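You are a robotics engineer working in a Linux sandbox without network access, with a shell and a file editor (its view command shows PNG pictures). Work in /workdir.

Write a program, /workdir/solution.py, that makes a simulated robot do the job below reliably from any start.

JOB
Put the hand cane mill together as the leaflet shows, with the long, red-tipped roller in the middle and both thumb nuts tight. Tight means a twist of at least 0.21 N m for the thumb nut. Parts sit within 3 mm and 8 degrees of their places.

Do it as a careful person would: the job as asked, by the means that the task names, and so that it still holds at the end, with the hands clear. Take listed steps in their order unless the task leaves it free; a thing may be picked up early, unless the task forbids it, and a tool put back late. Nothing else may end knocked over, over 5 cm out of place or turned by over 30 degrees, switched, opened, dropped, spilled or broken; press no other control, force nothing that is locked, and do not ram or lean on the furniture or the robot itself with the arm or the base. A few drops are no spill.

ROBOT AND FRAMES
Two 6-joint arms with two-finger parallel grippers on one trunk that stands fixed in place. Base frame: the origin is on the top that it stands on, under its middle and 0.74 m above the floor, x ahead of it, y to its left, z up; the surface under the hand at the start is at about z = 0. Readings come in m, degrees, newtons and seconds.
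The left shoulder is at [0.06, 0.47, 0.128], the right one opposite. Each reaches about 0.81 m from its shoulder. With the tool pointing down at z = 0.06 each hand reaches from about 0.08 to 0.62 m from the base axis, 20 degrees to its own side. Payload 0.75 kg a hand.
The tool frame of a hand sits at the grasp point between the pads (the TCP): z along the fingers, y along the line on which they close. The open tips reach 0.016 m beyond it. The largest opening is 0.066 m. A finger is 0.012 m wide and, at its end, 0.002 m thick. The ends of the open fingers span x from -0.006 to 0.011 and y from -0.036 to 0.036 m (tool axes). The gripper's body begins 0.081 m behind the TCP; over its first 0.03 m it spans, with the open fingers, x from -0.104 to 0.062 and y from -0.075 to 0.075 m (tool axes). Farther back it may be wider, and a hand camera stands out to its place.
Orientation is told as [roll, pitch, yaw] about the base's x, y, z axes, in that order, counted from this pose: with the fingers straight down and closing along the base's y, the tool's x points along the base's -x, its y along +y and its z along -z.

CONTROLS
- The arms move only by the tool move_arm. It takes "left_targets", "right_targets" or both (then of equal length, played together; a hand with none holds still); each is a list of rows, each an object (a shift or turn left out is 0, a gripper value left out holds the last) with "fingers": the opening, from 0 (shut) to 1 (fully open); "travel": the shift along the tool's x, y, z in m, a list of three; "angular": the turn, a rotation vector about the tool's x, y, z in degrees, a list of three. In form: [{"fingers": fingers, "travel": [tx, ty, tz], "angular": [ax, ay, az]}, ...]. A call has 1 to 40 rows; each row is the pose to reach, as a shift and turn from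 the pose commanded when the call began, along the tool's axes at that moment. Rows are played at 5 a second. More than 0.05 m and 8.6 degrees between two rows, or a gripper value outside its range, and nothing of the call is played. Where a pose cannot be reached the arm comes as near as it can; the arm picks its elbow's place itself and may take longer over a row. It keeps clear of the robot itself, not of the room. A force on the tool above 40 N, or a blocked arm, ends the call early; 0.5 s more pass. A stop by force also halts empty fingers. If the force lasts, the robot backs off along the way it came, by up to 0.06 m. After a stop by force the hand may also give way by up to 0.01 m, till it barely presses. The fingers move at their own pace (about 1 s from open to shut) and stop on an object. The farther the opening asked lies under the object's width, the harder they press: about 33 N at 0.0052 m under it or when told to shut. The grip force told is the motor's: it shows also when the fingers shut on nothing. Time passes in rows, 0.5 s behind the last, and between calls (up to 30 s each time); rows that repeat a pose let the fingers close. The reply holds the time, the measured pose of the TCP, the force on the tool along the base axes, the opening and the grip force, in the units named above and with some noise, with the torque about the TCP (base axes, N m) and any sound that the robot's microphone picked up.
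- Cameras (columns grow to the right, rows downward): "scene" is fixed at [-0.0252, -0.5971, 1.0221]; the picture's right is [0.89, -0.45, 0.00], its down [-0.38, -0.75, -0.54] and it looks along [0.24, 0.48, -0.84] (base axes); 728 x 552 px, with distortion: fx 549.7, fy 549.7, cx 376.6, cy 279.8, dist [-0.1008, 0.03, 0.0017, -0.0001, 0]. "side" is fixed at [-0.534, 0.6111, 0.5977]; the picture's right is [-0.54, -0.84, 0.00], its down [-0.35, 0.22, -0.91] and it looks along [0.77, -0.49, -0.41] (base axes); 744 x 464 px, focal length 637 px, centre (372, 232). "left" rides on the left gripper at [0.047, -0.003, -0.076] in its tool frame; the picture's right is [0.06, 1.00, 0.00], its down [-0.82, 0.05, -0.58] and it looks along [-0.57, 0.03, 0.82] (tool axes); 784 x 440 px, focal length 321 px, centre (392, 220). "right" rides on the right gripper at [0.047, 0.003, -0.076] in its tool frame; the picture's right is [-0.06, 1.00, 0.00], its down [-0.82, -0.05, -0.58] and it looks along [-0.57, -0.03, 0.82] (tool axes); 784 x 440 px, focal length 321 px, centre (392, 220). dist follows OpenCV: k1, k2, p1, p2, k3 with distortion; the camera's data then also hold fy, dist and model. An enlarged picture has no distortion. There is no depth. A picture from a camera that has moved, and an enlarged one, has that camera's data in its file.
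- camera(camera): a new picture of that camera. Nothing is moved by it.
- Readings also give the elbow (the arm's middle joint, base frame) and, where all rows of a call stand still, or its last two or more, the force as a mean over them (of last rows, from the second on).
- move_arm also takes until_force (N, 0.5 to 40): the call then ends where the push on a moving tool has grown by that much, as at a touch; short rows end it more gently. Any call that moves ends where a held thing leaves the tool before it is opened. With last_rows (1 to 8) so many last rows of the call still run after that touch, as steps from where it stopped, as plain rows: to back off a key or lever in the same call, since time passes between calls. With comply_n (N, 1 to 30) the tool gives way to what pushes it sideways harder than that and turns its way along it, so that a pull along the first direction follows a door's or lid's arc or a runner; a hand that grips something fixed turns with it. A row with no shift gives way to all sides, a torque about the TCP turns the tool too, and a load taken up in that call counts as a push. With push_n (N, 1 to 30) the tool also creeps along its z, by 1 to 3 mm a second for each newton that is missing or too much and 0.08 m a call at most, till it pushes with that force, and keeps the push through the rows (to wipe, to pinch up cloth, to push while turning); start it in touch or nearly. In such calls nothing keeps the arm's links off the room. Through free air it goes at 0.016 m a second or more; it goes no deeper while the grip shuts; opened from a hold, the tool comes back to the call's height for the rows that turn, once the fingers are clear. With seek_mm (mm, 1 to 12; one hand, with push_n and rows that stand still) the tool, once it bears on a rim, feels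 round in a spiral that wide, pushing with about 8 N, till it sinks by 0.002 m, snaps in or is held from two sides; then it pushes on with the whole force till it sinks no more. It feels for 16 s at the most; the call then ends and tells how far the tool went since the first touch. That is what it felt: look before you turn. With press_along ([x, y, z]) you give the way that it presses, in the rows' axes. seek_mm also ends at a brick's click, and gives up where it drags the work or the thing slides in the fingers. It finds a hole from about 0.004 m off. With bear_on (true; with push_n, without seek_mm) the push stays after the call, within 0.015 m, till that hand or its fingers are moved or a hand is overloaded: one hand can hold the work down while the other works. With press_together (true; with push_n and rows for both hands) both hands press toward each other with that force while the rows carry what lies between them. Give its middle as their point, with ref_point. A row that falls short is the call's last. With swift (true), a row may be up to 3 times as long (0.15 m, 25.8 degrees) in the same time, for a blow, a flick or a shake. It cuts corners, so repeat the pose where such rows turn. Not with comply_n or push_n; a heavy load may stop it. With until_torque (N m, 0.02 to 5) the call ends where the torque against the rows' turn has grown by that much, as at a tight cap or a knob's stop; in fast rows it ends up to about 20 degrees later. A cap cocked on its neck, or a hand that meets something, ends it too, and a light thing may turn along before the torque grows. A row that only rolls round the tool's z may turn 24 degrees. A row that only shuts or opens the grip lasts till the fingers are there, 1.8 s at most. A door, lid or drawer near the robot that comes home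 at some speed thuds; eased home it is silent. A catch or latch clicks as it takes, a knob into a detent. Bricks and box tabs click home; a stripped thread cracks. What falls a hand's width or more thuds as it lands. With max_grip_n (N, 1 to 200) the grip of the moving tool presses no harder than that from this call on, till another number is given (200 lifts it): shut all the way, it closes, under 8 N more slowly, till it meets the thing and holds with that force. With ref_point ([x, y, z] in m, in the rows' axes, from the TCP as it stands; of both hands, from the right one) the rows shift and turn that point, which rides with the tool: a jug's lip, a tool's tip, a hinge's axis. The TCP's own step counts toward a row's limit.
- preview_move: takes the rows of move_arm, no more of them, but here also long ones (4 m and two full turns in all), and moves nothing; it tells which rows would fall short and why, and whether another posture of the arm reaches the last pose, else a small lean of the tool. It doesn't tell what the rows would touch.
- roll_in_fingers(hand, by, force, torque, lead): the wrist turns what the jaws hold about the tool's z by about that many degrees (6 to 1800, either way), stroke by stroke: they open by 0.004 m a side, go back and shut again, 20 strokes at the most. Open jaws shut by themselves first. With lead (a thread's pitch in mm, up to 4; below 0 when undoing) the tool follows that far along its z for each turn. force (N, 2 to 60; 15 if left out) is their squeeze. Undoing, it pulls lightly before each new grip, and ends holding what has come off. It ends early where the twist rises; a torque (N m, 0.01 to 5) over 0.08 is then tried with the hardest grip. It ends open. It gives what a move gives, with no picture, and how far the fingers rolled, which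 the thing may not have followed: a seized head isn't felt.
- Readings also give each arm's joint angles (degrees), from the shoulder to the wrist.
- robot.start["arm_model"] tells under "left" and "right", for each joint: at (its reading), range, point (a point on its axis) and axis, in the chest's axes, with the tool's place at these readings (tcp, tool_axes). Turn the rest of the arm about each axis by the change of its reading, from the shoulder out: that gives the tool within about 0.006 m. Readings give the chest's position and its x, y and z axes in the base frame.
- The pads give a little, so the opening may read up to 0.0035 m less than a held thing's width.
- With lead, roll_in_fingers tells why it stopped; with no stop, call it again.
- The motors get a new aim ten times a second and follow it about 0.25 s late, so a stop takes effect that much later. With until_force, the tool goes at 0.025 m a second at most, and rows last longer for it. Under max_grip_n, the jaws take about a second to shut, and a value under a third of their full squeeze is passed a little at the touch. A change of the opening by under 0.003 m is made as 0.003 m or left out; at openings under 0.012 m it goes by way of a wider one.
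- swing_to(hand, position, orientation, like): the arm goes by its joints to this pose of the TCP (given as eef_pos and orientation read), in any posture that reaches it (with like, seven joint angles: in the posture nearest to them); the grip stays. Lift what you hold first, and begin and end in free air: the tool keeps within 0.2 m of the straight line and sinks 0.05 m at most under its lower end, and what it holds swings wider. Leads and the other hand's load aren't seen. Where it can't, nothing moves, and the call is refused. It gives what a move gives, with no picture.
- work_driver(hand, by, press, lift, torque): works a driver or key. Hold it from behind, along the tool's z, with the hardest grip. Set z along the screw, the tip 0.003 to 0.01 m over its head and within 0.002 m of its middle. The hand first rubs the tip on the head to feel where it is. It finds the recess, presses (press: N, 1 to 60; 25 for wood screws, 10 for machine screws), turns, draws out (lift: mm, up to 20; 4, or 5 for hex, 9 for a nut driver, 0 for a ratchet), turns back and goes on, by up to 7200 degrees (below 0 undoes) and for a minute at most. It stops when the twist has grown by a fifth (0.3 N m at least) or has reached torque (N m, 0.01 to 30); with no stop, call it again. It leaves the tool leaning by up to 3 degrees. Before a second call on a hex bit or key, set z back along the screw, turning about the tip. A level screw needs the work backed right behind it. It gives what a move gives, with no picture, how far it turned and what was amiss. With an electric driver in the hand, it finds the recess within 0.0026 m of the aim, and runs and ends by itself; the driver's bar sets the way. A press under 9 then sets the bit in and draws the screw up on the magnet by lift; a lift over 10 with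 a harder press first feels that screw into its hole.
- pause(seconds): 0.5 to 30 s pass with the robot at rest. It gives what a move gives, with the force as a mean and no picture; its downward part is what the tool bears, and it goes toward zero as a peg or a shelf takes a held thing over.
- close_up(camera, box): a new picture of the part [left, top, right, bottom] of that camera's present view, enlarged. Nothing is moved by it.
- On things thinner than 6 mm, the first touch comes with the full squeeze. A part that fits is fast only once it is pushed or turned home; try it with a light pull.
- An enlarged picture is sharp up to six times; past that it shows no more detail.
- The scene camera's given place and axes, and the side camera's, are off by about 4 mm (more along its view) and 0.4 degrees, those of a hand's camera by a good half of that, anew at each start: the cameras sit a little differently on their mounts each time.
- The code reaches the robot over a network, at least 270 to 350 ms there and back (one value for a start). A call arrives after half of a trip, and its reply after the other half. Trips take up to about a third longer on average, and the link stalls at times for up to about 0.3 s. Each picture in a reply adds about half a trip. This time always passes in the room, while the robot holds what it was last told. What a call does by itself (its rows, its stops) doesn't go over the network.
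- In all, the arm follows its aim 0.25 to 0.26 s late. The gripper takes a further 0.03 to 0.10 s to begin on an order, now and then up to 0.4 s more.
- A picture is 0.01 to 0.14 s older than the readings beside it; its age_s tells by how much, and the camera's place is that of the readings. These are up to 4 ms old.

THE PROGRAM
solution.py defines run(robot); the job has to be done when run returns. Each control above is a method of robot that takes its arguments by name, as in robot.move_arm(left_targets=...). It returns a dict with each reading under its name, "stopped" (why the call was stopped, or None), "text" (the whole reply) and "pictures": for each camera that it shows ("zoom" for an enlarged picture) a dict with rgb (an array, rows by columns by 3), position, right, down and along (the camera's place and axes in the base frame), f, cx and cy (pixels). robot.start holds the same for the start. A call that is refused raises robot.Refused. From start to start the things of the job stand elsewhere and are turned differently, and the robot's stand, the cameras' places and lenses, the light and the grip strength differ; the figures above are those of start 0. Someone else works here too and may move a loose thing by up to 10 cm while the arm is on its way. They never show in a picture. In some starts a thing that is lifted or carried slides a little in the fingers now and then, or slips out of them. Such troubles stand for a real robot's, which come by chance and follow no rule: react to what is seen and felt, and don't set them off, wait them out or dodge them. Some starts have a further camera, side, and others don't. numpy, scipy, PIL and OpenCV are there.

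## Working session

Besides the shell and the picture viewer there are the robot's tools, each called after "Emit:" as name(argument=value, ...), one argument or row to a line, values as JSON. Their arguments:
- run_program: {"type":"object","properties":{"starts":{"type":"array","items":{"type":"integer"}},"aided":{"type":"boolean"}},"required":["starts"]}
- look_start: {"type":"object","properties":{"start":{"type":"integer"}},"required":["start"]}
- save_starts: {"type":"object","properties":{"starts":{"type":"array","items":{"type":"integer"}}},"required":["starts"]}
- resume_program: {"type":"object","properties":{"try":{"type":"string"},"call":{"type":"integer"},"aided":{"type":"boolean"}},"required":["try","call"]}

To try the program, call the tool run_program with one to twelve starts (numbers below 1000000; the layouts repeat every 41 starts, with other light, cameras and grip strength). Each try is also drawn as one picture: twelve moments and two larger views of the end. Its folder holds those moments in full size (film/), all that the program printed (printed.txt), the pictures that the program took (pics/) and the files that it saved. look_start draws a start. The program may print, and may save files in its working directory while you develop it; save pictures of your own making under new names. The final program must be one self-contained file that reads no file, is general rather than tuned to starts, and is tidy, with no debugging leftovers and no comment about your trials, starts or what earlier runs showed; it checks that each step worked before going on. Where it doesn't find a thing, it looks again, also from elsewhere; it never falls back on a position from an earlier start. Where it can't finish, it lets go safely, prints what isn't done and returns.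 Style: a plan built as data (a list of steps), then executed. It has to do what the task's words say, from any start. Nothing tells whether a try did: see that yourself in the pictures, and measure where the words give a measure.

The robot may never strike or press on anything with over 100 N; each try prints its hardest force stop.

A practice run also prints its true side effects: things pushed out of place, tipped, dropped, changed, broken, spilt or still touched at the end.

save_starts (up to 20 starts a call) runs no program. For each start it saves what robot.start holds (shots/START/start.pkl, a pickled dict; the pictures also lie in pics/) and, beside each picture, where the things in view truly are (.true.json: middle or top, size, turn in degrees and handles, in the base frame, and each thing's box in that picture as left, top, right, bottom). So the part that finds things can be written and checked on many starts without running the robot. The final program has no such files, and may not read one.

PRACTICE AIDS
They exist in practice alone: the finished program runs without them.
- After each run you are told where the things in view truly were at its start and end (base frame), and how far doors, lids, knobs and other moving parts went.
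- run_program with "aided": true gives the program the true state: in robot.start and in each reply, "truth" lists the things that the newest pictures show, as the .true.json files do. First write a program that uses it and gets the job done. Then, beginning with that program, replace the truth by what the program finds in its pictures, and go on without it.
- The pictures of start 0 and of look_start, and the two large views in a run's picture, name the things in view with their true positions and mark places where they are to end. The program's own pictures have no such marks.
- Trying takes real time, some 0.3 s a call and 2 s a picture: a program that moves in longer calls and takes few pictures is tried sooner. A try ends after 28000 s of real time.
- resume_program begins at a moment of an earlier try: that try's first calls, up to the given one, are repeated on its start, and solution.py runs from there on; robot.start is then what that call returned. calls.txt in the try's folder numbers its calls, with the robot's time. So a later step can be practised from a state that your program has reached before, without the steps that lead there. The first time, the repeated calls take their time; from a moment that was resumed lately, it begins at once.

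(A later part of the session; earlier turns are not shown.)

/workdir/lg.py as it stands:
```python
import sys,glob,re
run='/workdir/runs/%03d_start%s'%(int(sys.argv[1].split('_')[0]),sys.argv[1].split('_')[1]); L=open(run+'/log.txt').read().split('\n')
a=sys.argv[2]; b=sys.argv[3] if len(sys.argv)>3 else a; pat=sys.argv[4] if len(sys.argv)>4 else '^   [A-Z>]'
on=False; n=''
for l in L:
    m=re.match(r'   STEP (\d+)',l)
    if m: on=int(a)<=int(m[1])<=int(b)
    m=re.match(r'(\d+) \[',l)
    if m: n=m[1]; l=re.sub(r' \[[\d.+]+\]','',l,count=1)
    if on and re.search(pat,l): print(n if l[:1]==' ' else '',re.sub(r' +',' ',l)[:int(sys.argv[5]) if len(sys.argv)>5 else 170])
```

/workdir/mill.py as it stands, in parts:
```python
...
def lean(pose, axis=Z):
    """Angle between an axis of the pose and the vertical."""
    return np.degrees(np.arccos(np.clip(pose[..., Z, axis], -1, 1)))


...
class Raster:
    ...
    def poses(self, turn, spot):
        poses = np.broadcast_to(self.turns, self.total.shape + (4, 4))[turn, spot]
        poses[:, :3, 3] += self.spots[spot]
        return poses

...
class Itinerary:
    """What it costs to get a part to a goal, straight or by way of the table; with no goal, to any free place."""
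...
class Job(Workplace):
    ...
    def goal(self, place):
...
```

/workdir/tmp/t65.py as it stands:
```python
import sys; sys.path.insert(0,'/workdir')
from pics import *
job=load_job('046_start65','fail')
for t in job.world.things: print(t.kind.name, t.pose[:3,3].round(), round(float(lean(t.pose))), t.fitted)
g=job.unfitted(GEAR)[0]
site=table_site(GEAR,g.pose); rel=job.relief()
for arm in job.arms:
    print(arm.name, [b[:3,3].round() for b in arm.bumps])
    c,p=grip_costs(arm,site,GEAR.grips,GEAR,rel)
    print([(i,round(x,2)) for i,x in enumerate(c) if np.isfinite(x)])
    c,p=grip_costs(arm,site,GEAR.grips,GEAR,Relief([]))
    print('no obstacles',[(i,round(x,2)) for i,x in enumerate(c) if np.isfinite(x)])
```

```bash
cd /workdir && cat src/4_arms.py; cat dev.py
```

```text
# ---------------------------------------------------------------- cameras and arms

class Camera:
    """A fixed camera; `errors` says how far it sits from where it is said to be."""
    doubt = spread(5, 0.5)

    def __init__(self, robot, name):
        self.robot, self.name = robot, name
        self.errors = np.zeros(len(self.doubt))

    def picture(self, arms, box=None):
        """A new picture, or an enlarged part of one, in which these arms may stand in the way."""
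        if box is None:
            data = self.robot.camera(camera=self.name)['pictures'][self.name]
        else:
            data = self.robot.close_up(camera=self.name, box=[float(v) for v in box])['pictures']['zoom']
        back = inverse(self.view(read_camera_pose(data)))
        arms = sorted(arms, key=lambda arm: arm is not self)
        return Picture(self, data, [(shape, back @ pose) for arm in arms for shape, pose in arm.solids(arm is self)])

    def view(self, read_pose, change=0):
        """Where the camera truly is when its pose reads so."""
        return nudge(read_pose, self.errors + change)

    def correct(self, change):
        self.errors = self.errors + change


UPPER_ARM, CROOK, FOREARM, HAND = math.hypot(60, 300), math.degrees(math.atan2(60, 300)), 300, 200
FULL_GAP = 66
BACK_OFF = 55   # how far from a grasp the hand comes in and goes out
LOAD = 2        # where in an arm's solids the held part stands
JOINT_LOW, JOINT_HIGH = np.array([-64, -98, 27, -120, 12, -169]), np.array([75.5, 66, 168, 120, 123, 169])
JOINT_EASE = np.array([4, 10, 22, 40, 15, 8])       # so near a limit a posture counts as strained
JOINT_LEVER = np.array([8, 8, 5, 3.5, 3.5, 1.3])    # mm that the hand moves per degree


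class Arm(Camera):
    """An arm and its camera.  Its errors are joint offsets and twists of its foot and its camera."""
    doubt = np.r_[1.2, 0.5, 0.6, 3.5, 1.2, 3.5, spread((4, 4, 1), 0.35), spread(2.5, 0.25)]

    def __init__(self, robot, name):
        super().__init__(robot, name)
        self.side = -1 if name == 'left' else 1
        self.shoulder = shift(60, -470 * self.side, 128)
        self.lag = np.zeros(6)      # what the joints trail by, beyond sag and friction
        self.load = None            # the part that it holds
        self.shut = False
        self.berth = 12             # the room that the hand likes to leave the arm's own foot
        self.bumps = []             # poses in which it was stopped
        self.note(robot.start)
        self.aim = self.read_pose   # the commanded pose, to which rows are relative
        self.astray = True          # whether that pose is known only roughly
        self.lens = inverse(self.read_pose) @ read_camera_pose(robot.start['pictures'][name])

    def links(self, joints):
        """Poses of the elbow, the wrist and the tool, seen from the shoulder."""
        q = np.moveaxis(joints, -1, 0)
        elbow = spin(Z, self.side * q[0]) @ spin(Y, q[1]) @ shift(60, 0, 300) @ spin(Y, q[2] - 90)
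        wrist = elbow @ shift(FOREARM) @ spin(X, self.side * q[3]) @ spin(Y, q[4]) @ spin(X, self.side * q[5])
        return elbow, wrist, wrist @ shift(HAND) @ spin(Y, 90)

    def solve(self, tool):
        """Joints for tool poses seen from the shoulder; not a number where out of reach."""
        x, y, z = np.moveaxis(tool[..., :3, 3] - HAND * tool[..., :3, Z], -1, 0)
        span = np.sqrt(x * x + y * y + z * z)
        with np.errstate(invalid='ignore'):
            rise = np.arccos((UPPER_ARM ** 2 + span ** 2 - FOREARM ** 2) / (2 * UPPER_ARM * span))
            bend = np.arccos((UPPER_ARM ** 2 + FOREARM ** 2 - span ** 2) / (2 * UPPER_ARM * FOREARM))
        waist = np.degrees(np.arctan2(y, x))
        shoulder = np.degrees(np.arctan2(np.hypot(x, y), z) - rise) - CROOK
        elbow = 180 + CROOK - np.degrees(bend)
        rest = spin(Y, 90 - shoulder - elbow) @ spin(Z, -waist) @ tool @ spin(Y, -90)
        return np.stack([self.side * waist, shoulder, elbow,
                         self.side * np.degrees(np.arctan2(rest[..., 1, 0], -rest[..., 2, 0])),
                         np.degrees(np.arccos(np.clip(rest[..., 0, 0], -1, 1))),
                         self.side * np.degrees(np.arctan2(rest[..., 0, 1], rest[..., 0, 2]))], -1)

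    @property
    def foot(self):
        return nudge(self.shoulder, self.errors[6:12])

    @property
    def mount(self):
        return nudge(self.lens, self.errors[12:])

    def pose_at(self, joints):
        """Where the tool truly is when the joints read so."""
        return self.foot @ self.links(joints + self.errors[:6])[-1]

    def joints_for(self, tool):
        return self.solve(inverse(self.foot) @ tool) - self.errors[:6]

    @property
    def pose(self):
        return self.pose_at(self.joints)

    def view(self, read_pose, change=0):
        errors = self.errors + change
        joints = self.solve(inverse(self.shoulder) @ read_pose @ inverse(self.lens))
        tool = nudge(self.shoulder, errors[6:12]) @ self.links(joints + errors[:6])[-1]
        return tool @ nudge(self.lens, errors[12:])

    def solids(self, own_view=False):
        """The (shape, pose) of its fingers, of what they hold and, but for its own view, of the rest."""
        tool = self.pose
        solids = [(FINGER, tool @ pose) for pose in finger_poses(self.gap)]
        if self.load:
            solids.append((self.load.kind.shape, tool @ self.load.in_hand))
        if not own_view:
            forearm = self.foot @ self.links(self.joints)[0]
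            upper_arm = forearm @ spin(Y, CROOK - self.joints[2]) @ shift(-UPPER_ARM)
            solids += [(PALM, tool), (LIMB, forearm), (LIMB, upper_arm)]
        return solids

    @property
    def skin(self):
        """Points on the hand and then on what it holds, in the tool's frame."""
        held = [apply(self.load.in_hand, self.load.kind.shape.skin(9))] if self.load else []
        return np.concatenate([hand_skin(round(self.gap), 14), *held])

    @staticmethod
    def strain(joints):
        """0 for an easy posture, more near the limits and infinite beyond them."""
        slack = np.minimum(joints - JOINT_LOW, JOINT_HIGH - joints) / JOINT_EASE
        return np.where((slack > 0).all(-1), (np.clip(1 - slack, 0, 1) ** 2).sum(-1), np.inf)

    def crowding(self, joints, skin):
        """0 for a hand well away from the arm's own foot, more where the robot may refuse to go."""
        x, y, z = apply(self.links(joints)[-1], skin).T
        beyond = np.array([np.hypot(x, y) - 116, z + 48])
        room = np.hypot(*np.maximum(beyond, 0)) + np.minimum(beyond.max(0), 0)
        return (max(0, self.berth - room.min()) / 3) ** 2

    def reaches(self, tool):
        return np.isfinite(self.strain(self.joints_for(tool)))

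    def note(self, reply):
        roll, pitch, yaw = reply[self.name + '_orientation']
        place = shift(*np.multiply(reply[self.name + '_eef_pos'], 1000))
        self.read_pose = place @ spin(Z, yaw) @ spin(Y, pitch) @ spin(X, roll) @ DOWNWARD
        self.joints = self.solve(inverse(self.shoulder) @ self.read_pose)
        self.gap = 1000 * reply[self.name + '_finger_gap']
        return reply

    def lose_aim(self):
        self.aim, self.astray = self.read_pose, True

    def regain_aim(self):
        """Commands the present posture outright, where the robot accepts that."""
        joints = self.holding(self.joints)[0]
        aim = self.shoulder @ self.links(joints)[-1]
        angles = Rotation.from_matrix((aim @ DOWNWARD)[:3, :3]).as_euler('xyz', degrees=True)
        with contextlib.suppress(self.robot.Refused):
            reply = self.note(self.robot.swing_to(hand=self.name, position=(aim[:3, 3] / 1000).tolist(),
                                                  orientation=angles.tolist(), like=np.insert(joints, 2, 0).tolist()))
            self.aim, self.astray = aim, False
            self.check(reply)

    def check(self, reply):
        """Raises trouble if a move was stopped or fell far short."""
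        if reply['stopped'] or 'out of reach' in reply['text']:
            self.lose_aim()
            self.berth += 3 * ("robot's body" in reply['text'])
            self.bumps += [self.pose] * bool(reply['stopped'])
            shortfall = max(map(float, re.findall(r'short by (\d+\.\d+) m', reply['text'])), default=np.inf)
            if reply['stopped'] or shortfall > 0.007:
                raise Trouble(f"{self.name} arm stopped: {reply['stopped'] or 'out of reach'}")

    def send(self, aims, **settings):
        rows = []
        for aim in aims:
            twist = twist_from(IDENTITY, inverse(self.aim) @ aim)
            rows.append(dict(travel=(twist[:3] / 1000).tolist(), angular=np.degrees(twist[3:]).tolist(), **settings))
        reply = self.note(self.robot.move_arm(**{self.name + '_targets': rows}))
        self.aim = aims[-1]
        self.check(reply)

    def set_gap(self, gap):
        self.shut = gap == 0
        self.send([self.aim] * 2, fingers=float(np.clip(gap / FULL_GAP, 0, 1)))

    def roll(self, gap, degrees, **limits):
        """Sets the fingers and rolls the hand; gives the twist that it ends with, or None if a limit ended it."""
        angles = np.linspace(0, degrees, int(abs(degrees) / 23) + 2)[1:]
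        rows = [dict(fingers=gap / FULL_GAP)] * 2 + [dict(angular=[0, 0, float(angle)]) for angle in angles]
        self.shut = gap == 0
        reply = self.note(self.robot.move_arm(**{self.name + '_targets': rows}, **limits))
        if reply['stopped']:
            return self.lose_aim()
        self.aim = self.aim @ spin(Z, degrees)
        return -self.read_pose[:3, Z] @ reply[self.name + '_wrist_torque']

    def roll_to(self, gap, angle, **limits):
        return self.roll(gap, angle - self.side * self.joints[5], **limits)

    def holding(self, joints):
        """The commands that hold postures against the sag, and the play that friction leaves round them."""
        sag = 0.0036 * (np.linalg.norm(self.links(joints)[1][..., :2, 3], axis=-1, keepdims=True) - 80)
        return (joints - self.lag - sag * (0, 1, 0, 0, 0, 0) - (0, 0, 0.45, 0, 0, 0),
                (0.15, 0.55, 0.5, 0.15, 0.15, 0.1) + sag * (0, 0.4, 0, 0, 0, 0))

    def play(self, path, learn=True):
        """Runs on from the first of these postures through the rest, leading each joint by its sag and friction."""
        if np.isnan(path).any() or np.abs(np.diff(path, axis=0)).max() > 12:
            raise Trouble(f'{self.name} arm cannot move that way')
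        centre, friction = self.holding(path[1:])
        way = np.diff(path, axis=0) * JOINT_LEVER
        led = centre + friction * np.clip(way / (0.1 * np.abs(way).max(1, keepdims=True) + 1e-9), -1, 1)
        self.send(self.shoulder @ self.links(np.r_[led, led[[-1, -1]], centre[-1:]])[-1])
        if learn:
            self.lag = self.lag + 0.4 * np.clip(self.joints - path[-1], -1.5, 1.5)

    def travel(self, joints):
        """A smooth move, straight in the joints; slow with a straight elbow, where friction reads as a great force."""
        start, change = self.joints, joints - self.joints
        poses = self.pose_at(start + np.linspace(0, 1, 9)[:, None] * change)
        steps = np.array([twist_from(a, b) for a, b in zip(poses, poses[1:])])
        rows = 8 * max(np.linalg.norm(steps[:, :3], axis=1).max() / 21,
                       np.degrees(np.linalg.norm(steps[:, 3:], axis=1)).max() / 4.4)
        rows = (rows + 3) * np.interp(min(start[2], joints[2]), (48, 66), (2.2, 1)) - 3
        pieces = int(rows / 33) + 1
        time = np.linspace(0, 1, int(rows / pieces) + 4)[:, None]
        for piece in range(pieces):
            self.play(start + change * (piece + time * time * (3 - 2 * time)) / pieces)

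    def glide(self, tool, pace=5, learn=True):
        """A slow move along a straight line, at `pace` mm a row."""
        twist = twist_from(tool, self.pose)
        turn = np.degrees(np.linalg.norm(twist[3:]))
        if turn < 1:
            twist[3:] = 0
        rows = min(36, int(max(np.linalg.norm(twist[:3]) / pace, turn / 2.5)) + 1)
        self.play(self.joints_for(np.array([nudge(tool, twist * left) for left in np.linspace(1, 0, rows + 1)])), learn)

    def back_off(self):
        """Draws the hand back from where it has let go, as far as it can."""
        tool = self.pose
        ways = np.array([tool @ shift(z=-BACK_OFF), shift(z=40) @ tool, tool @ shift(z=-25), shift(z=12) @ tool])
        if self.reaches(ways).any():
            self.glide(ways[self.reaches(ways).argmax()], 7)
"""development harness: recording, truth, overlays, checkpoints, mock robot"""
import os
for v in ('OMP_NUM_THREADS','OPENBLAS_NUM_THREADS'): os.environ[v]='1'
import sys,pickle,time,traceback,builtins
import numpy as np, cv2
import mill as m
from mill import *
cv2.setNumThreads(1)
np.set_printoptions(suppress=True,linewidth=200,precision=2)
KINDS={k.name:k for k in (BASE,BLOCK,LEAFLET,SHORT,LONG,TUBE,PLATE,NUT,BUSH,GEAR,CRANK)}
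LIMIT=[3000]; Arm.berth=12; Arm.bumps=[]
class Overtime(Exception): pass
class Rec:
    def __init__(s,robot): s.r=robot; s.start=robot.start; s.Refused=robot.Refused; s.n=0; s.truth=robot.start.get('truth'); s.f=open('log.txt','w'); s.last=robot.start; s.wall=time.time()
    def __getattr__(s,n):
        if n.startswith('__'): raise AttributeError(n)
        def f(**k):
            t0=time.time(); r=getattr(s.r,n)(**k); s.n+=1; t1=time.time(); w=f'[{t0-s.wall:.1f}+{t1-t0:.1f}]'; s.wall=t1
            if r.get('truth'): s.truth=r['truth']
            if (r.get('t') or 0)>LIMIT[0]: raise Overtime()
            if 'left_eef_pos' in r: s.last=r
            extra=[l for l in r['text'].split('\n') if not l.startswith(('left_','right_','t:','chest','left joints allow','right joints allow'))] if n not in('camera','close_up') else ''
            h=k.get('hand') or ('left' if 'left_targets' in k else 'right' if 'right_targets' in k else None); info=k.get('camera','')
            if h and h+'_eef_pos' in r: info=f"{h[0]} {np.array(r[h+'_eef_pos'])*1000} {np.array(r[h+'_orientation'])} gap {r[h+'_finger_gap']*1000:.1f} grip {r[h+'_gripper_force']} F {r[h+'_contact_force']}"
            s.f.write(f"{s.n} {w} {n} t={r.get('t')} {info} {r['stopped'] or ''} {extra or ''}\n"); s.f.flush()
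            return r
        return f
    def log(s,*a): s.f.write('   '+' '.join(map(str,a))+'\n'); s.f.flush()
def truth_pose(t):
    k=KINDS[t['name']]; c=np.array(t['centre'])*1000
    if t['tilt']<5: return shift(c[0],c[1],22 if k is TUBE and c[2]>50 else 0)@spin(Z,t['yaw'])@shift(-51.5 if k is CRANK else 0)
    return shift(c[0],c[1])@spin(Z,t['yaw'])@min(k.rests,key=lambda r:abs(lean(r)-t['tilt']))
def draw(picture,things,blockers=(),colour=(255,0,255),im=None):
    im=picture.rgb[...,::-1].copy() if im is None else im
    for shape,pose in things:
        o=Outline(picture,shape,pose,list(blockers),260)
        if len(o.marks):
            for u in o.project(pose)[0]: cv2.circle(im,(int(u[0]*16),int(u[1]*16)),9,colour,-1,cv2.LINE_AA,4)
    return im
STATE=dict(rec=None,pic=None,im=None,k=0,keep=[])
_match=m.match
def flush():
    if STATE['im'] is not None: cv2.imwrite(f"ov/{STATE['k']:03d}.jpg",STATE['im'],[1,88]); STATE['im']=None
def match(picture,kind,pose,cov,blockers):
    r=_match(picture,kind,pose,cov,blockers); rec=STATE['rec']; shape=kind.shape
    if rec and r.length and STATE.get('on',True):
        if STATE['pic'] is not picture: flush(); STATE.update(pic=picture,im=picture.rgb[...,::-1].copy(),k=rec.n)
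        name=[k.name for k in KINDS.values() if k.shape is shape]; name=name[0] if name else '?'
        rec.log(f"{name}: sup {r.support:.2f} sur {r.surprise:.1f} len {r.length:.0f} d",twist_from(pose,r.pose)*[1,1,1,57.3,57.3,57.3])
        draw(picture,[(shape,r.pose)],blockers,(255,0,255) if r.support>(KINDS[name].seen if name in KINDS else .4) else (0,255,255),STATE['im'])
    return r
m.match=match
def start(robot):
    rec=STATE['rec']=Rec(robot); os.makedirs('ov',exist_ok=True)
    def pr(*a,**k):
        builtins.print(*a,**k); rec.log('>',*a)
        if isinstance(sys.exception(),ValueError): builtins.print(traceback.format_exc()[-500:])
    m.print=pr
    return rec
def seed_truth(job,truth,base):
    job.base=job.world.add(Thing(BASE,shift(*base)),spread((10,10,.05),(.01,.01,2)))
    job.world.add(Thing(LEAFLET,shift(base[0]+325,base[1])@spin(Z,-90)))
    for t in truth:
        if t['name']!='leaflet': job.world.add(Thing(KINDS[t['name']],truth_pose(t)),spread((3,3,.1),(.1,.1,2)))
SHAPES=[FINGER,PALM,LIMB,STAND]+[k.shape for k in KINDS.values()]
class P(pickle.Pickler):
    def persistent_id(s,o):
        if isinstance(o,Rec): return ('rec',0)
        if o is STATE['rec'].Refused: return ('refused',0)
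        if isinstance(o,Relief): o.levels={}
        if isinstance(o,Kind): return ('kind',o.name)
        if isinstance(o,Place): return ('place',o.name)
        if isinstance(o,Shape) and o in SHAPES: return ('shape',SHAPES.index(o))
class U(pickle.Unpickler):
    def persistent_load(s,i): return STATE['rec'] if i[0]=='rec' else STATE['rec'].Refused if i[0]=='refused' else KINDS[i[1]] if i[0]=='kind' else SHAPES[i[1]] if i[0]=='shape' else next(t.place for t in PLAN if t.place and t.place.name==i[1])
def checkpoint(job,tag):
    with open(f'ck_{tag}.pkl','wb') as f: P(f).dump(job)
    STATE['rec'].log(f'CHECKPOINT {tag} call {STATE["rec"].n}')
def restore(path):
    j=U(open(path,'rb')).load(); j.troubles=(Trouble,STATE['rec'].Refused,ValueError); return j


def wrap(cls,name,after):
    f=getattr(cls,name)
    def g(self,*a,**k):
        r=f(self,*a,**k); after(self,r,*a); return r
    setattr(cls,name,g)
def ang(p): return f"{lean(p):.0f}/{heading(p):.0f}"
def instrument(rec):
    L=rec.log
    wrap(Job,'choose',lambda s,r,*a:L('CHOOSE',r[0].kind.name,r[0].pose[:3,3].round(),ang(r[0].pose),r[1].name,f'angle {180-lean(r[2].pose):.0f} w {r[2].width} tilt {180-lean(r[3]@r[2].pose):.0f}'))
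    wrap(Job,'check_load',lambda s,r:L('LOAD',s.hold.seen,twist_from(s.hold.grip.pose,s.hold.present_grip.pose)*[1,1,1,57.3,57.3,57.3],f'gap {s.hold.arm.gap:.1f}'))
    wrap(Job,'carry',lambda s,r,p,*a:L('CARRY',p[:3,3].round(1),'miss',r.round(1)))
    wrap(Job,'weave',lambda s,r,p,*a:L('WEAVE',p[:3,3].round(1),'to',s.hold.pose[:3,3].round(1)))
    wrap(Job,'confirm',lambda s,r,arm,part,seat,*a:L('SEATED',(part.pose[:3,3]-seat[:3,3]).round(1),ang(part.pose)))
    wrap(Workplace,'forget',lambda s,r,t:L('FORGET',t.kind.name,t.pose[:3,3].round()))
    wrap(World,'add',lambda s,r,t,*a:L('ADD',t.kind.name,t.middle.round(),ang(t.pose)))
    wrap(Arm,'roll',lambda s,r,*a:L('ROLL',a,r))
    pf=open('play.txt','w'); _play=Arm.play
    def play(s,path,learn=True):
        lag=s.lag.copy(); _play(s,path,learn); change=path[-1]-path[0]
        pf.write(' '.join(f'{v:.3f}' for v in [rec.n,s.side,learn,bool(s.load),len(path)-1,*path[-1],*np.atleast_2d(change).sum(0),*lag,*(s.joints-path[-1])])+'\n'); pf.flush()
    Arm.play=play
    c=m.candidates
    def cand(*a):
        on=STATE.get('on',True); STATE['on']=False; r=c(*a); STATE['on']=on
        L('CANDS',' '.join(f"{g.kind.name[0]}{g.kind.name.split()[-1][:2]}{lean(g.pose):.0f}({g.middle[0]:.0f},{g.middle[1]:.0f})={g.clarity:.2f}" for g in r[:9]),f'cpu {time.process_time():.0f}'); return r
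    m.candidates=cand
def main(robot,first=0,last=99,ck=None):
    rec=start(robot); instrument(rec)
    try:
        job=restore(ck) if ck else Job(rec,PLAN)
        for i,step in list(enumerate(PLAN))[first:last]:
            rec.log('STEP',i,step.title,f'cpu {time.process_time():.0f}')
            if not job.attempt(step):
                checkpoint(job,'fail'); job.give_up(); builtins.print('NOT DONE',step.title); break
            if i: checkpoint(job,i)
        else: builtins.print('DONE')
    except Overtime: builtins.print('OVERTIME'); checkpoint(job,'fail')
    except Exception: builtins.print(traceback.format_exc()[-900:])
    builtins.print(rec.n,'calls cpu',round(time.process_time()),'MB',__import__('resource').getrusage(0).ru_maxrss//1024); flush()
```

```bash
cd /workdir && cat >> tmp/t65.py <<'EOF'
place=GEARS[2]
it=Itinerary(GEAR,job.goal(place),job.arms,rel,False)
print('direct',np.argwhere(np.isfinite(it.direct)).tolist())
sites,table,onward=it.relays
for s,t,o in zip(sites,table,onward):
    print(s.poses[0][:3,3].round(),round(float(lean(s.poses[0]))),round(o,1),[(int(a),int(g),round(float(t[a,g]),1)) for a,g in np.argwhere(np.isfinite(t)) if g>=60][:8])
print([(i,round(180-float(lean(g.pose))),g.width) for i,g in enumerate(GEAR.grips)][56:])
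EOF
python3 tmp/t65.py | tail -80 | cut -c1-220
```

```text
long roller [294.  51.  21.] 0 True
short roller [294.   1.  20.] 0 True
thumb nut [294. -54. 121.] 0 True
gear [154.  83.  22.] 180 False
left [array([237.,  70., 194.])]
[]
no obstacles [(60, np.float64(5.38)), (73, np.float64(5.45)), (74, np.float64(5.37)), (87, np.float64(5.46))]
right []
[(74, np.float64(6.29)), (87, np.float64(6.25))]
no obstacles [(60, np.float64(5.41)), (73, np.float64(5.42)), (74, np.float64(5.4)), (87, np.float64(5.43))]
direct [[0, 1], [0, 2], [0, 3], [0, 4], [0, 5], [0, 6], [0, 7], [0, 8], [0, 9], [0, 10], [0, 11], [0, 12], [0, 13], [0, 16], [0, 17], [0, 18], [0, 19], [0, 20], [0, 21], [0, 22], [0, 23], [0, 24], [0, 25], [0, 26], [0, 2
[170. -10.   0.] 0 2.1 []
[420.   0.   0.] 0 2.2 [(0, 66, 5.4), (0, 67, 5.4), (0, 80, 5.4), (0, 81, 5.4), (1, 66, 5.4), (1, 67, 5.4), (1, 80, 5.4), (1, 81, 5.4)]
[170. -60.   0.] 0 2.0 [(1, 80, 6.2), (1, 81, 6.1)]
[420. -50.   0.] 0 1.9 [(0, 66, 7.1), (0, 67, 7.1), (0, 80, 5.4), (0, 81, 5.4), (1, 66, 5.4), (1, 67, 5.4), (1, 80, 5.4), (1, 81, 6.0)]
[420.  50.   0.] 0 1.7 [(0, 66, 5.4), (0, 80, 5.4), (1, 66, 7.6), (1, 67, 7.6), (1, 80, 5.4), (1, 81, 5.4)]
[470.   0.   0.] 0 3.5 [(0, 80, 5.4), (0, 81, 5.4), (1, 66, 5.8), (1, 67, 5.9), (1, 80, 5.4), (1, 81, 5.4)]
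[380. 210.   0.] 0 1.7 []
[ 480. -470.    0.] 0 1.9 [(1, 66, 5.4), (1, 67, 5.4), (1, 80, 5.5), (1, 81, 5.4)]
[159. -20.  24.] 90 14.4 [(0, 69, 1.0), (1, 69, 0.9)]
[160. -26.  24.] 90 14.4 [(0, 69, 0.9), (1, 69, 1.0)]
[164. -30.  24.] 90 14.5 [(0, 64, 1.1), (0, 69, 1.0), (1, 64, 1.4), (1, 69, 1.7)]
[170. -31.  24.] 90 14.7 [(0, 65, 3.1), (0, 68, 2.9), (1, 61, 2.7), (1, 62, 1.3), (1, 71, 1.4), (1, 72, 2.9)]
[176. -30.  24.] 90 14.9 [(1, 62, 1.5), (1, 71, 1.6)]
[180. -26.  24.] 90 14.4 [(0, 62, 1.9), (1, 62, 0.9)]
[181. -20.  24.] 90 15.0 [(0, 62, 1.5), (1, 62, 1.5)]
[180. -14.  24.] 90 14.4 [(0, 62, 0.9), (1, 62, 1.0)]
[176. -10.  24.] 90 15.1 [(0, 62, 1.5), (0, 71, 1.6), (1, 62, 2.2), (1, 71, 1.9)]
[170.  -9.  24.] 90 14.7 [(0, 61, 2.9), (0, 72, 3.0), (1, 64, 1.5), (1, 65, 2.9), (1, 68, 2.8), (1, 69, 1.3)]
[164. -10.  24.] 90 14.4 [(1, 64, 1.0), (1, 69, 0.9)]
[160. -14.  24.] 90 14.4 [(0, 69, 1.5), (1, 69, 0.9)]
[409.   0.  24.] 90 15.5 [(0, 62, 2.0), (1, 62, 2.1)]
[410.  -5.  24.] 90 14.3 [(1, 62, 0.9)]
[414. -10.  24.] 90 11.4 [(0, 64, 3.3), (0, 65, 3.0), (0, 66, 5.4), (0, 67, 5.4), (0, 68, 3.0), (0, 69, 3.3), (1, 62, 1.5)]
[420. -11.  24.] 90 11.4 [(0, 64, 1.2), (0, 65, 2.6), (0, 66, 5.4), (0, 67, 5.4), (0, 68, 2.6), (0, 69, 1.1), (1, 60, 5.4), (1, 61, 2.6)]
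[426. -10.  24.] 90 14.3 [(0, 69, 0.9), (1, 60, 5.4), (1, 61, 3.0), (1, 62, 3.2), (1, 71, 3.3), (1, 72, 3.0), (1, 73, 5.4)]
[430.  -5.  24.] 90 14.4 [(0, 69, 0.9)]
[431.  -0.  24.] 90 15.2 [(0, 69, 1.7), (1, 69, 1.9)]
[430.   6.  24.] 90 14.4 [(1, 69, 1.0)]
[426.  10.  24.] 90 14.4 [(0, 60, 5.4), (0, 61, 2.9), (0, 62, 2.8), (0, 71, 2.8), (0, 72, 2.9), (0, 73, 5.4), (1, 69, 0.9)]
[420.  11.  24.] 90 11.4 [(0, 60, 5.4), (0, 61, 2.6), (0, 62, 0.9), (0, 71, 1.0), (0, 72, 2.6), (0, 73, 5.4), (1, 64, 1.3), (1, 65, 2.6)]
[414.  10.  24.] 90 11.4 [(0, 62, 1.5), (1, 64, 3.8), (1, 65, 3.1), (1, 66, 5.4), (1, 67, 5.4), (1, 68, 3.1), (1, 69, 3.8)]
[410.   6.  24.] 90 14.4 [(0, 62, 0.9)]
[159. -70.  24.] 90 14.4 [(0, 69, 3.3), (1, 69, 0.9)]
[160. -76.  24.] 90 14.4 [(0, 69, 1.1), (1, 69, 1.0)]
[164. -80.  24.] 90 14.5 [(0, 64, 1.4), (0, 69, 1.3), (1, 64, 1.0), (1, 69, 1.5)]
[170. -81.  24.] 90 13.6 [(1, 60, 6.0), (1, 61, 2.8), (1, 62, 0.9), (1, 63, 0.8), (1, 70, 1.1), (1, 71, 1.1), (1, 72, 2.9), (1, 73, 6.0)]
[176. -80.  24.] 90 13.6 [(1, 60, 5.4), (1, 61, 2.6), (1, 62, 0.9), (1, 63, 0.7), (1, 70, 0.8), (1, 71, 1.0), (1, 72, 2.6), (1, 73, 5.4)]
[180. -76.  24.] 90 13.6 [(1, 62, 0.9), (1, 63, 0.7), (1, 70, 0.7), (1, 71, 0.9)]
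[181. -70.  24.] 90 13.6 [(0, 62, 4.4), (1, 62, 1.5), (1, 63, 0.7)]
[180. -64.  24.] 90 13.6 [(0, 62, 1.0), (1, 62, 1.0), (1, 63, 0.8), (1, 70, 0.7)]
[176. -60.  24.] 90 13.6 [(0, 62, 1.7), (0, 71, 1.8), (1, 62, 2.1), (1, 63, 1.0), (1, 70, 0.8), (1, 71, 1.6)]
[170. -59.  24.] 90 12.0 [(1, 64, 1.1), (1, 65, 2.9), (1, 66, 6.0), (1, 67, 6.0), (1, 68, 2.8), (1, 69, 1.0)]
[164. -60.  24.] 90 11.4 [(1, 64, 1.0), (1, 65, 2.6), (1, 66, 5.4), (1, 67, 5.4), (1, 68, 2.6), (1, 69, 0.9)]
[160. -64.  24.] 90 14.3 [(1, 64, 0.9), (1, 69, 0.9)]
[349. 240.  24.] 90 11.6 [(0, 63, 0.3), (0, 64, 0.9), (0, 65, 2.6), (0, 66, 5.4), (0, 67, 5.5), (0, 68, 2.7), (0, 69, 1.0), (0, 70, 0.4)]
[350. 234.  24.] 90 11.4 [(0, 62, 1.5), (0, 63, 0.3), (0, 64, 0.9), (0, 65, 2.6), (0, 66, 5.4), (0, 67, 5.5), (0, 68, 2.7), (0, 69, 1.0)]
[354. 230.  24.] 90 11.4 [(0, 63, 1.0), (0, 64, 0.9), (0, 65, 2.6), (0, 66, 5.4), (0, 67, 5.5), (0, 68, 2.6), (0, 69, 0.9)]
[360. 229.  24.] 90 11.4 [(0, 62, 1.6), (0, 63, 0.4), (0, 64, 0.9), (0, 65, 2.6), (0, 66, 5.4), (0, 67, 5.4), (0, 68, 2.6), (0, 69, 0.9)]
[366. 230.  24.] 90 11.6 [(0, 64, 1.0), (0, 65, 2.8), (0, 66, 5.6), (0, 67, 5.7), (0, 68, 2.7), (0, 69, 0.9)]
[370. 234.  24.] 90 14.9 [(0, 69, 1.5), (0, 71, 1.5), (0, 72, 2.6), (0, 73, 6.5)]
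[371. 240.  24.] 90 13.2 [(0, 60, 5.5), (0, 61, 2.7), (0, 62, 1.0), (0, 63, 0.4), (0, 70, 0.3), (0, 71, 0.9), (0, 72, 2.6), (0, 73, 6.0)]
[370. 246.  24.] 90 13.2 [(0, 60, 5.5), (0, 61, 2.7), (0, 62, 1.0), (0, 69, 0.9), (0, 70, 0.3), (0, 71, 0.9), (0, 72, 2.6), (0, 73, 5.4)]
[366. 250.  24.] 90 13.2 [(0, 60, 5.5), (0, 61, 2.6), (0, 62, 0.9), (0, 70, 0.4), (0, 71, 0.9), (0, 72, 2.6), (0, 73, 5.4)]
[360. 251.  24.] 90 13.2 [(0, 60, 5.4), (0, 61, 2.6), (0, 62, 0.9), (0, 63, 0.3), (0, 64, 0.9), (0, 69, 1.0), (0, 70, 0.4), (0, 71, 0.9)]
[354. 250.  24.] 90 12.7 [(0, 60, 5.7), (0, 61, 2.7), (0, 62, 0.9), (0, 63, 0.9), (0, 70, 1.1), (0, 71, 1.0), (0, 72, 2.8), (0, 73, 5.6)]
[350. 246.  24.] 90 12.7 [(0, 63, 0.9), (0, 65, 2.6), (0, 66, 6.1)]
[ 469. -470.   24.] 90 13.2 [(1, 61, 3.0), (1, 62, 0.9), (1, 63, 0.3), (1, 64, 0.9), (1, 65, 2.7)]
[ 470. -476.   24.] 90 13.2 [(1, 60, 5.4), (1, 61, 2.6), (1, 62, 0.9), (1, 63, 0.3), (1, 64, 0.9), (1, 65, 2.6), (1, 68, 2.7), (1, 69, 1.0)]
[ 474. -480.   24.] 90 11.4 [(1, 60, 5.4), (1, 61, 2.6), (1, 62, 0.9), (1, 63, 0.3), (1, 64, 0.9), (1, 65, 2.6), (1, 66, 5.4), (1, 67, 5.5)]
[ 480. -481.   24.] 90 11.4 [(1, 60, 5.5), (1, 61, 2.6), (1, 62, 0.9), (1, 63, 0.4), (1, 64, 0.9), (1, 65, 2.6), (1, 66, 5.4), (1, 67, 5.5)]
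[ 486. -480.   24.] 90 11.5 [(1, 60, 5.5), (1, 61, 2.7), (1, 62, 1.0), (1, 63, 0.4), (1, 64, 0.9), (1, 65, 2.6), (1, 66, 5.4), (1, 67, 5.4)]
[ 490. -476.   24.] 90 11.4 [(1, 61, 2.8), (1, 62, 1.0), (1, 63, 0.4), (1, 64, 1.0), (1, 65, 2.6), (1, 66, 5.4), (1, 67, 5.4), (1, 68, 2.6)]
[ 491. -470.   24.] 90 13.2 [(1, 68, 2.9), (1, 69, 0.9), (1, 70, 0.3), (1, 71, 0.9), (1, 72, 3.2)]
[ 490. -464.   24.] 90 11.4 [(1, 61, 2.8), (1, 62, 1.0), (1, 63, 0.4), (1, 64, 1.0), (1, 65, 2.6), (1, 66, 5.4), (1, 67, 5.4), (1, 68, 2.6)]
[ 486. -460.   24.] 90 11.4 [(1, 60, 5.5), (1, 61, 2.7), (1, 62, 1.0), (1, 63, 0.4), (1, 64, 0.9), (1, 65, 2.6), (1, 66, 5.4), (1, 67, 5.4)]
[ 480. -459.   24.] 90 11.4 [(1, 60, 5.5), (1, 61, 2.6), (1, 62, 0.9), (1, 63, 0.4), (1, 64, 0.9), (1, 65, 2.6), (1, 66, 5.4), (1, 67, 5.5)]
[ 474. -460.   24.] 90 11.4 [(1, 60, 5.4), (1, 61, 2.6), (1, 62, 0.9), (1, 63, 0.3), (1, 64, 0.9), (1, 65, 2.6), (1, 66, 5.4), (1, 67, 5.5)]
[ 470. -464.   24.] 90 13.2 [(1, 60, 5.5), (1, 61, 2.6), (1, 62, 0.9), (1, 63, 0.3), (1, 64, 0.9), (1, 65, 2.6), (1, 68, 2.7), (1, 69, 1.0)]
[(56, 29, 27), (57, 37, 27), (58, 45, 27), (59, 51, 27), (60, 135, 50), (61, 120, 50), (62, 105, 50), (63, 90, 50), (64, 75, 50), (65, 60, 50), (66, 45, 50), (67, 45, 50), (68, 60, 50), (69, 75, 50), (70, 90, 50), (71, 1
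```

```bash
cd /workdir && python3 lg.py 46_54 2 2 '^(   (CHOOSE|>|ADD|FORGET)|Try)' 150 | head -30; python3 lg.py 46_54 19 19 '^(   (CHOOSE|>|ADD|FORGET|LOAD|CARRY|SEATED)|Try)' 150 | head -60
```

```text
128  CHOOSE gear [ 96. -69. 0.] 0/-29 right angle 21 w 27 tilt 21
806  CHOOSE crank [ 74. -306. -0.] 0/147 right angle 29 w 30 tilt 29
815  LOAD True [-0.75 -1.52 4.81 -3. 5.13 1.27] gap 28.7
817  LOAD True [ -3.81 -3.46 2.52 8.34 -10.03 -0.4 ] gap 28.8
821  LOAD True [ -6.45 -4.55 0.71 16.26 -24.08 -2.7 ] gap 28.8
821  > Trying to fit the crank: nowhere to put the crank
822  > Trying to fit the crank: nowhere to put the crank
823  > Trying to fit the crank: nowhere to put the crank
829  FORGET crank [ 330. -330. 0.]
846  ADD crank [ 285. -362. 36.] 0/-146
846  CHOOSE crank [ 328. -333. 0.] 0/-146 right angle 7 w 17 tilt 7
855  LOAD True [ 0.31 -0.46 -0.15 0.31 0.65 0.2 ] gap 17.2
857  LOAD True [ 0.13 -0.48 -0.56 0.33 0.91 0.2 ] gap 17.2
860  LOAD True [-0.07 -0.4 -0.33 0.36 -0.01 0.11] gap 17.2
861  CARRY [208.3 -47.6 174. ] miss [ 0.5 -1.1 0.6]
862  CARRY [208. -47.4 174.4] miss [0.9 0.1 0.7]
863  CARRY [208. -47.4 174.4] miss [-0.4 0. 0.9]
864  CARRY [208.2 -47.3 163.5] miss [-0. -0.5 -0.2]
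865  CARRY [208.4 -47.4 152.3] miss [-0.2 -0.4 -2.1]
866  LOAD True [-0.07 -0.37 0.06 0.2 -0.47 0.07] gap 17.2
867  CARRY [208.5 -47.4 150. ] miss [-0.2 -0.4 0.6]
868  CARRY [208.5 -47.4 150. ] miss [-0.2 -0.6 -0.1]
876  SEATED [-0.1 -0.7 1.2] 2/-90
```

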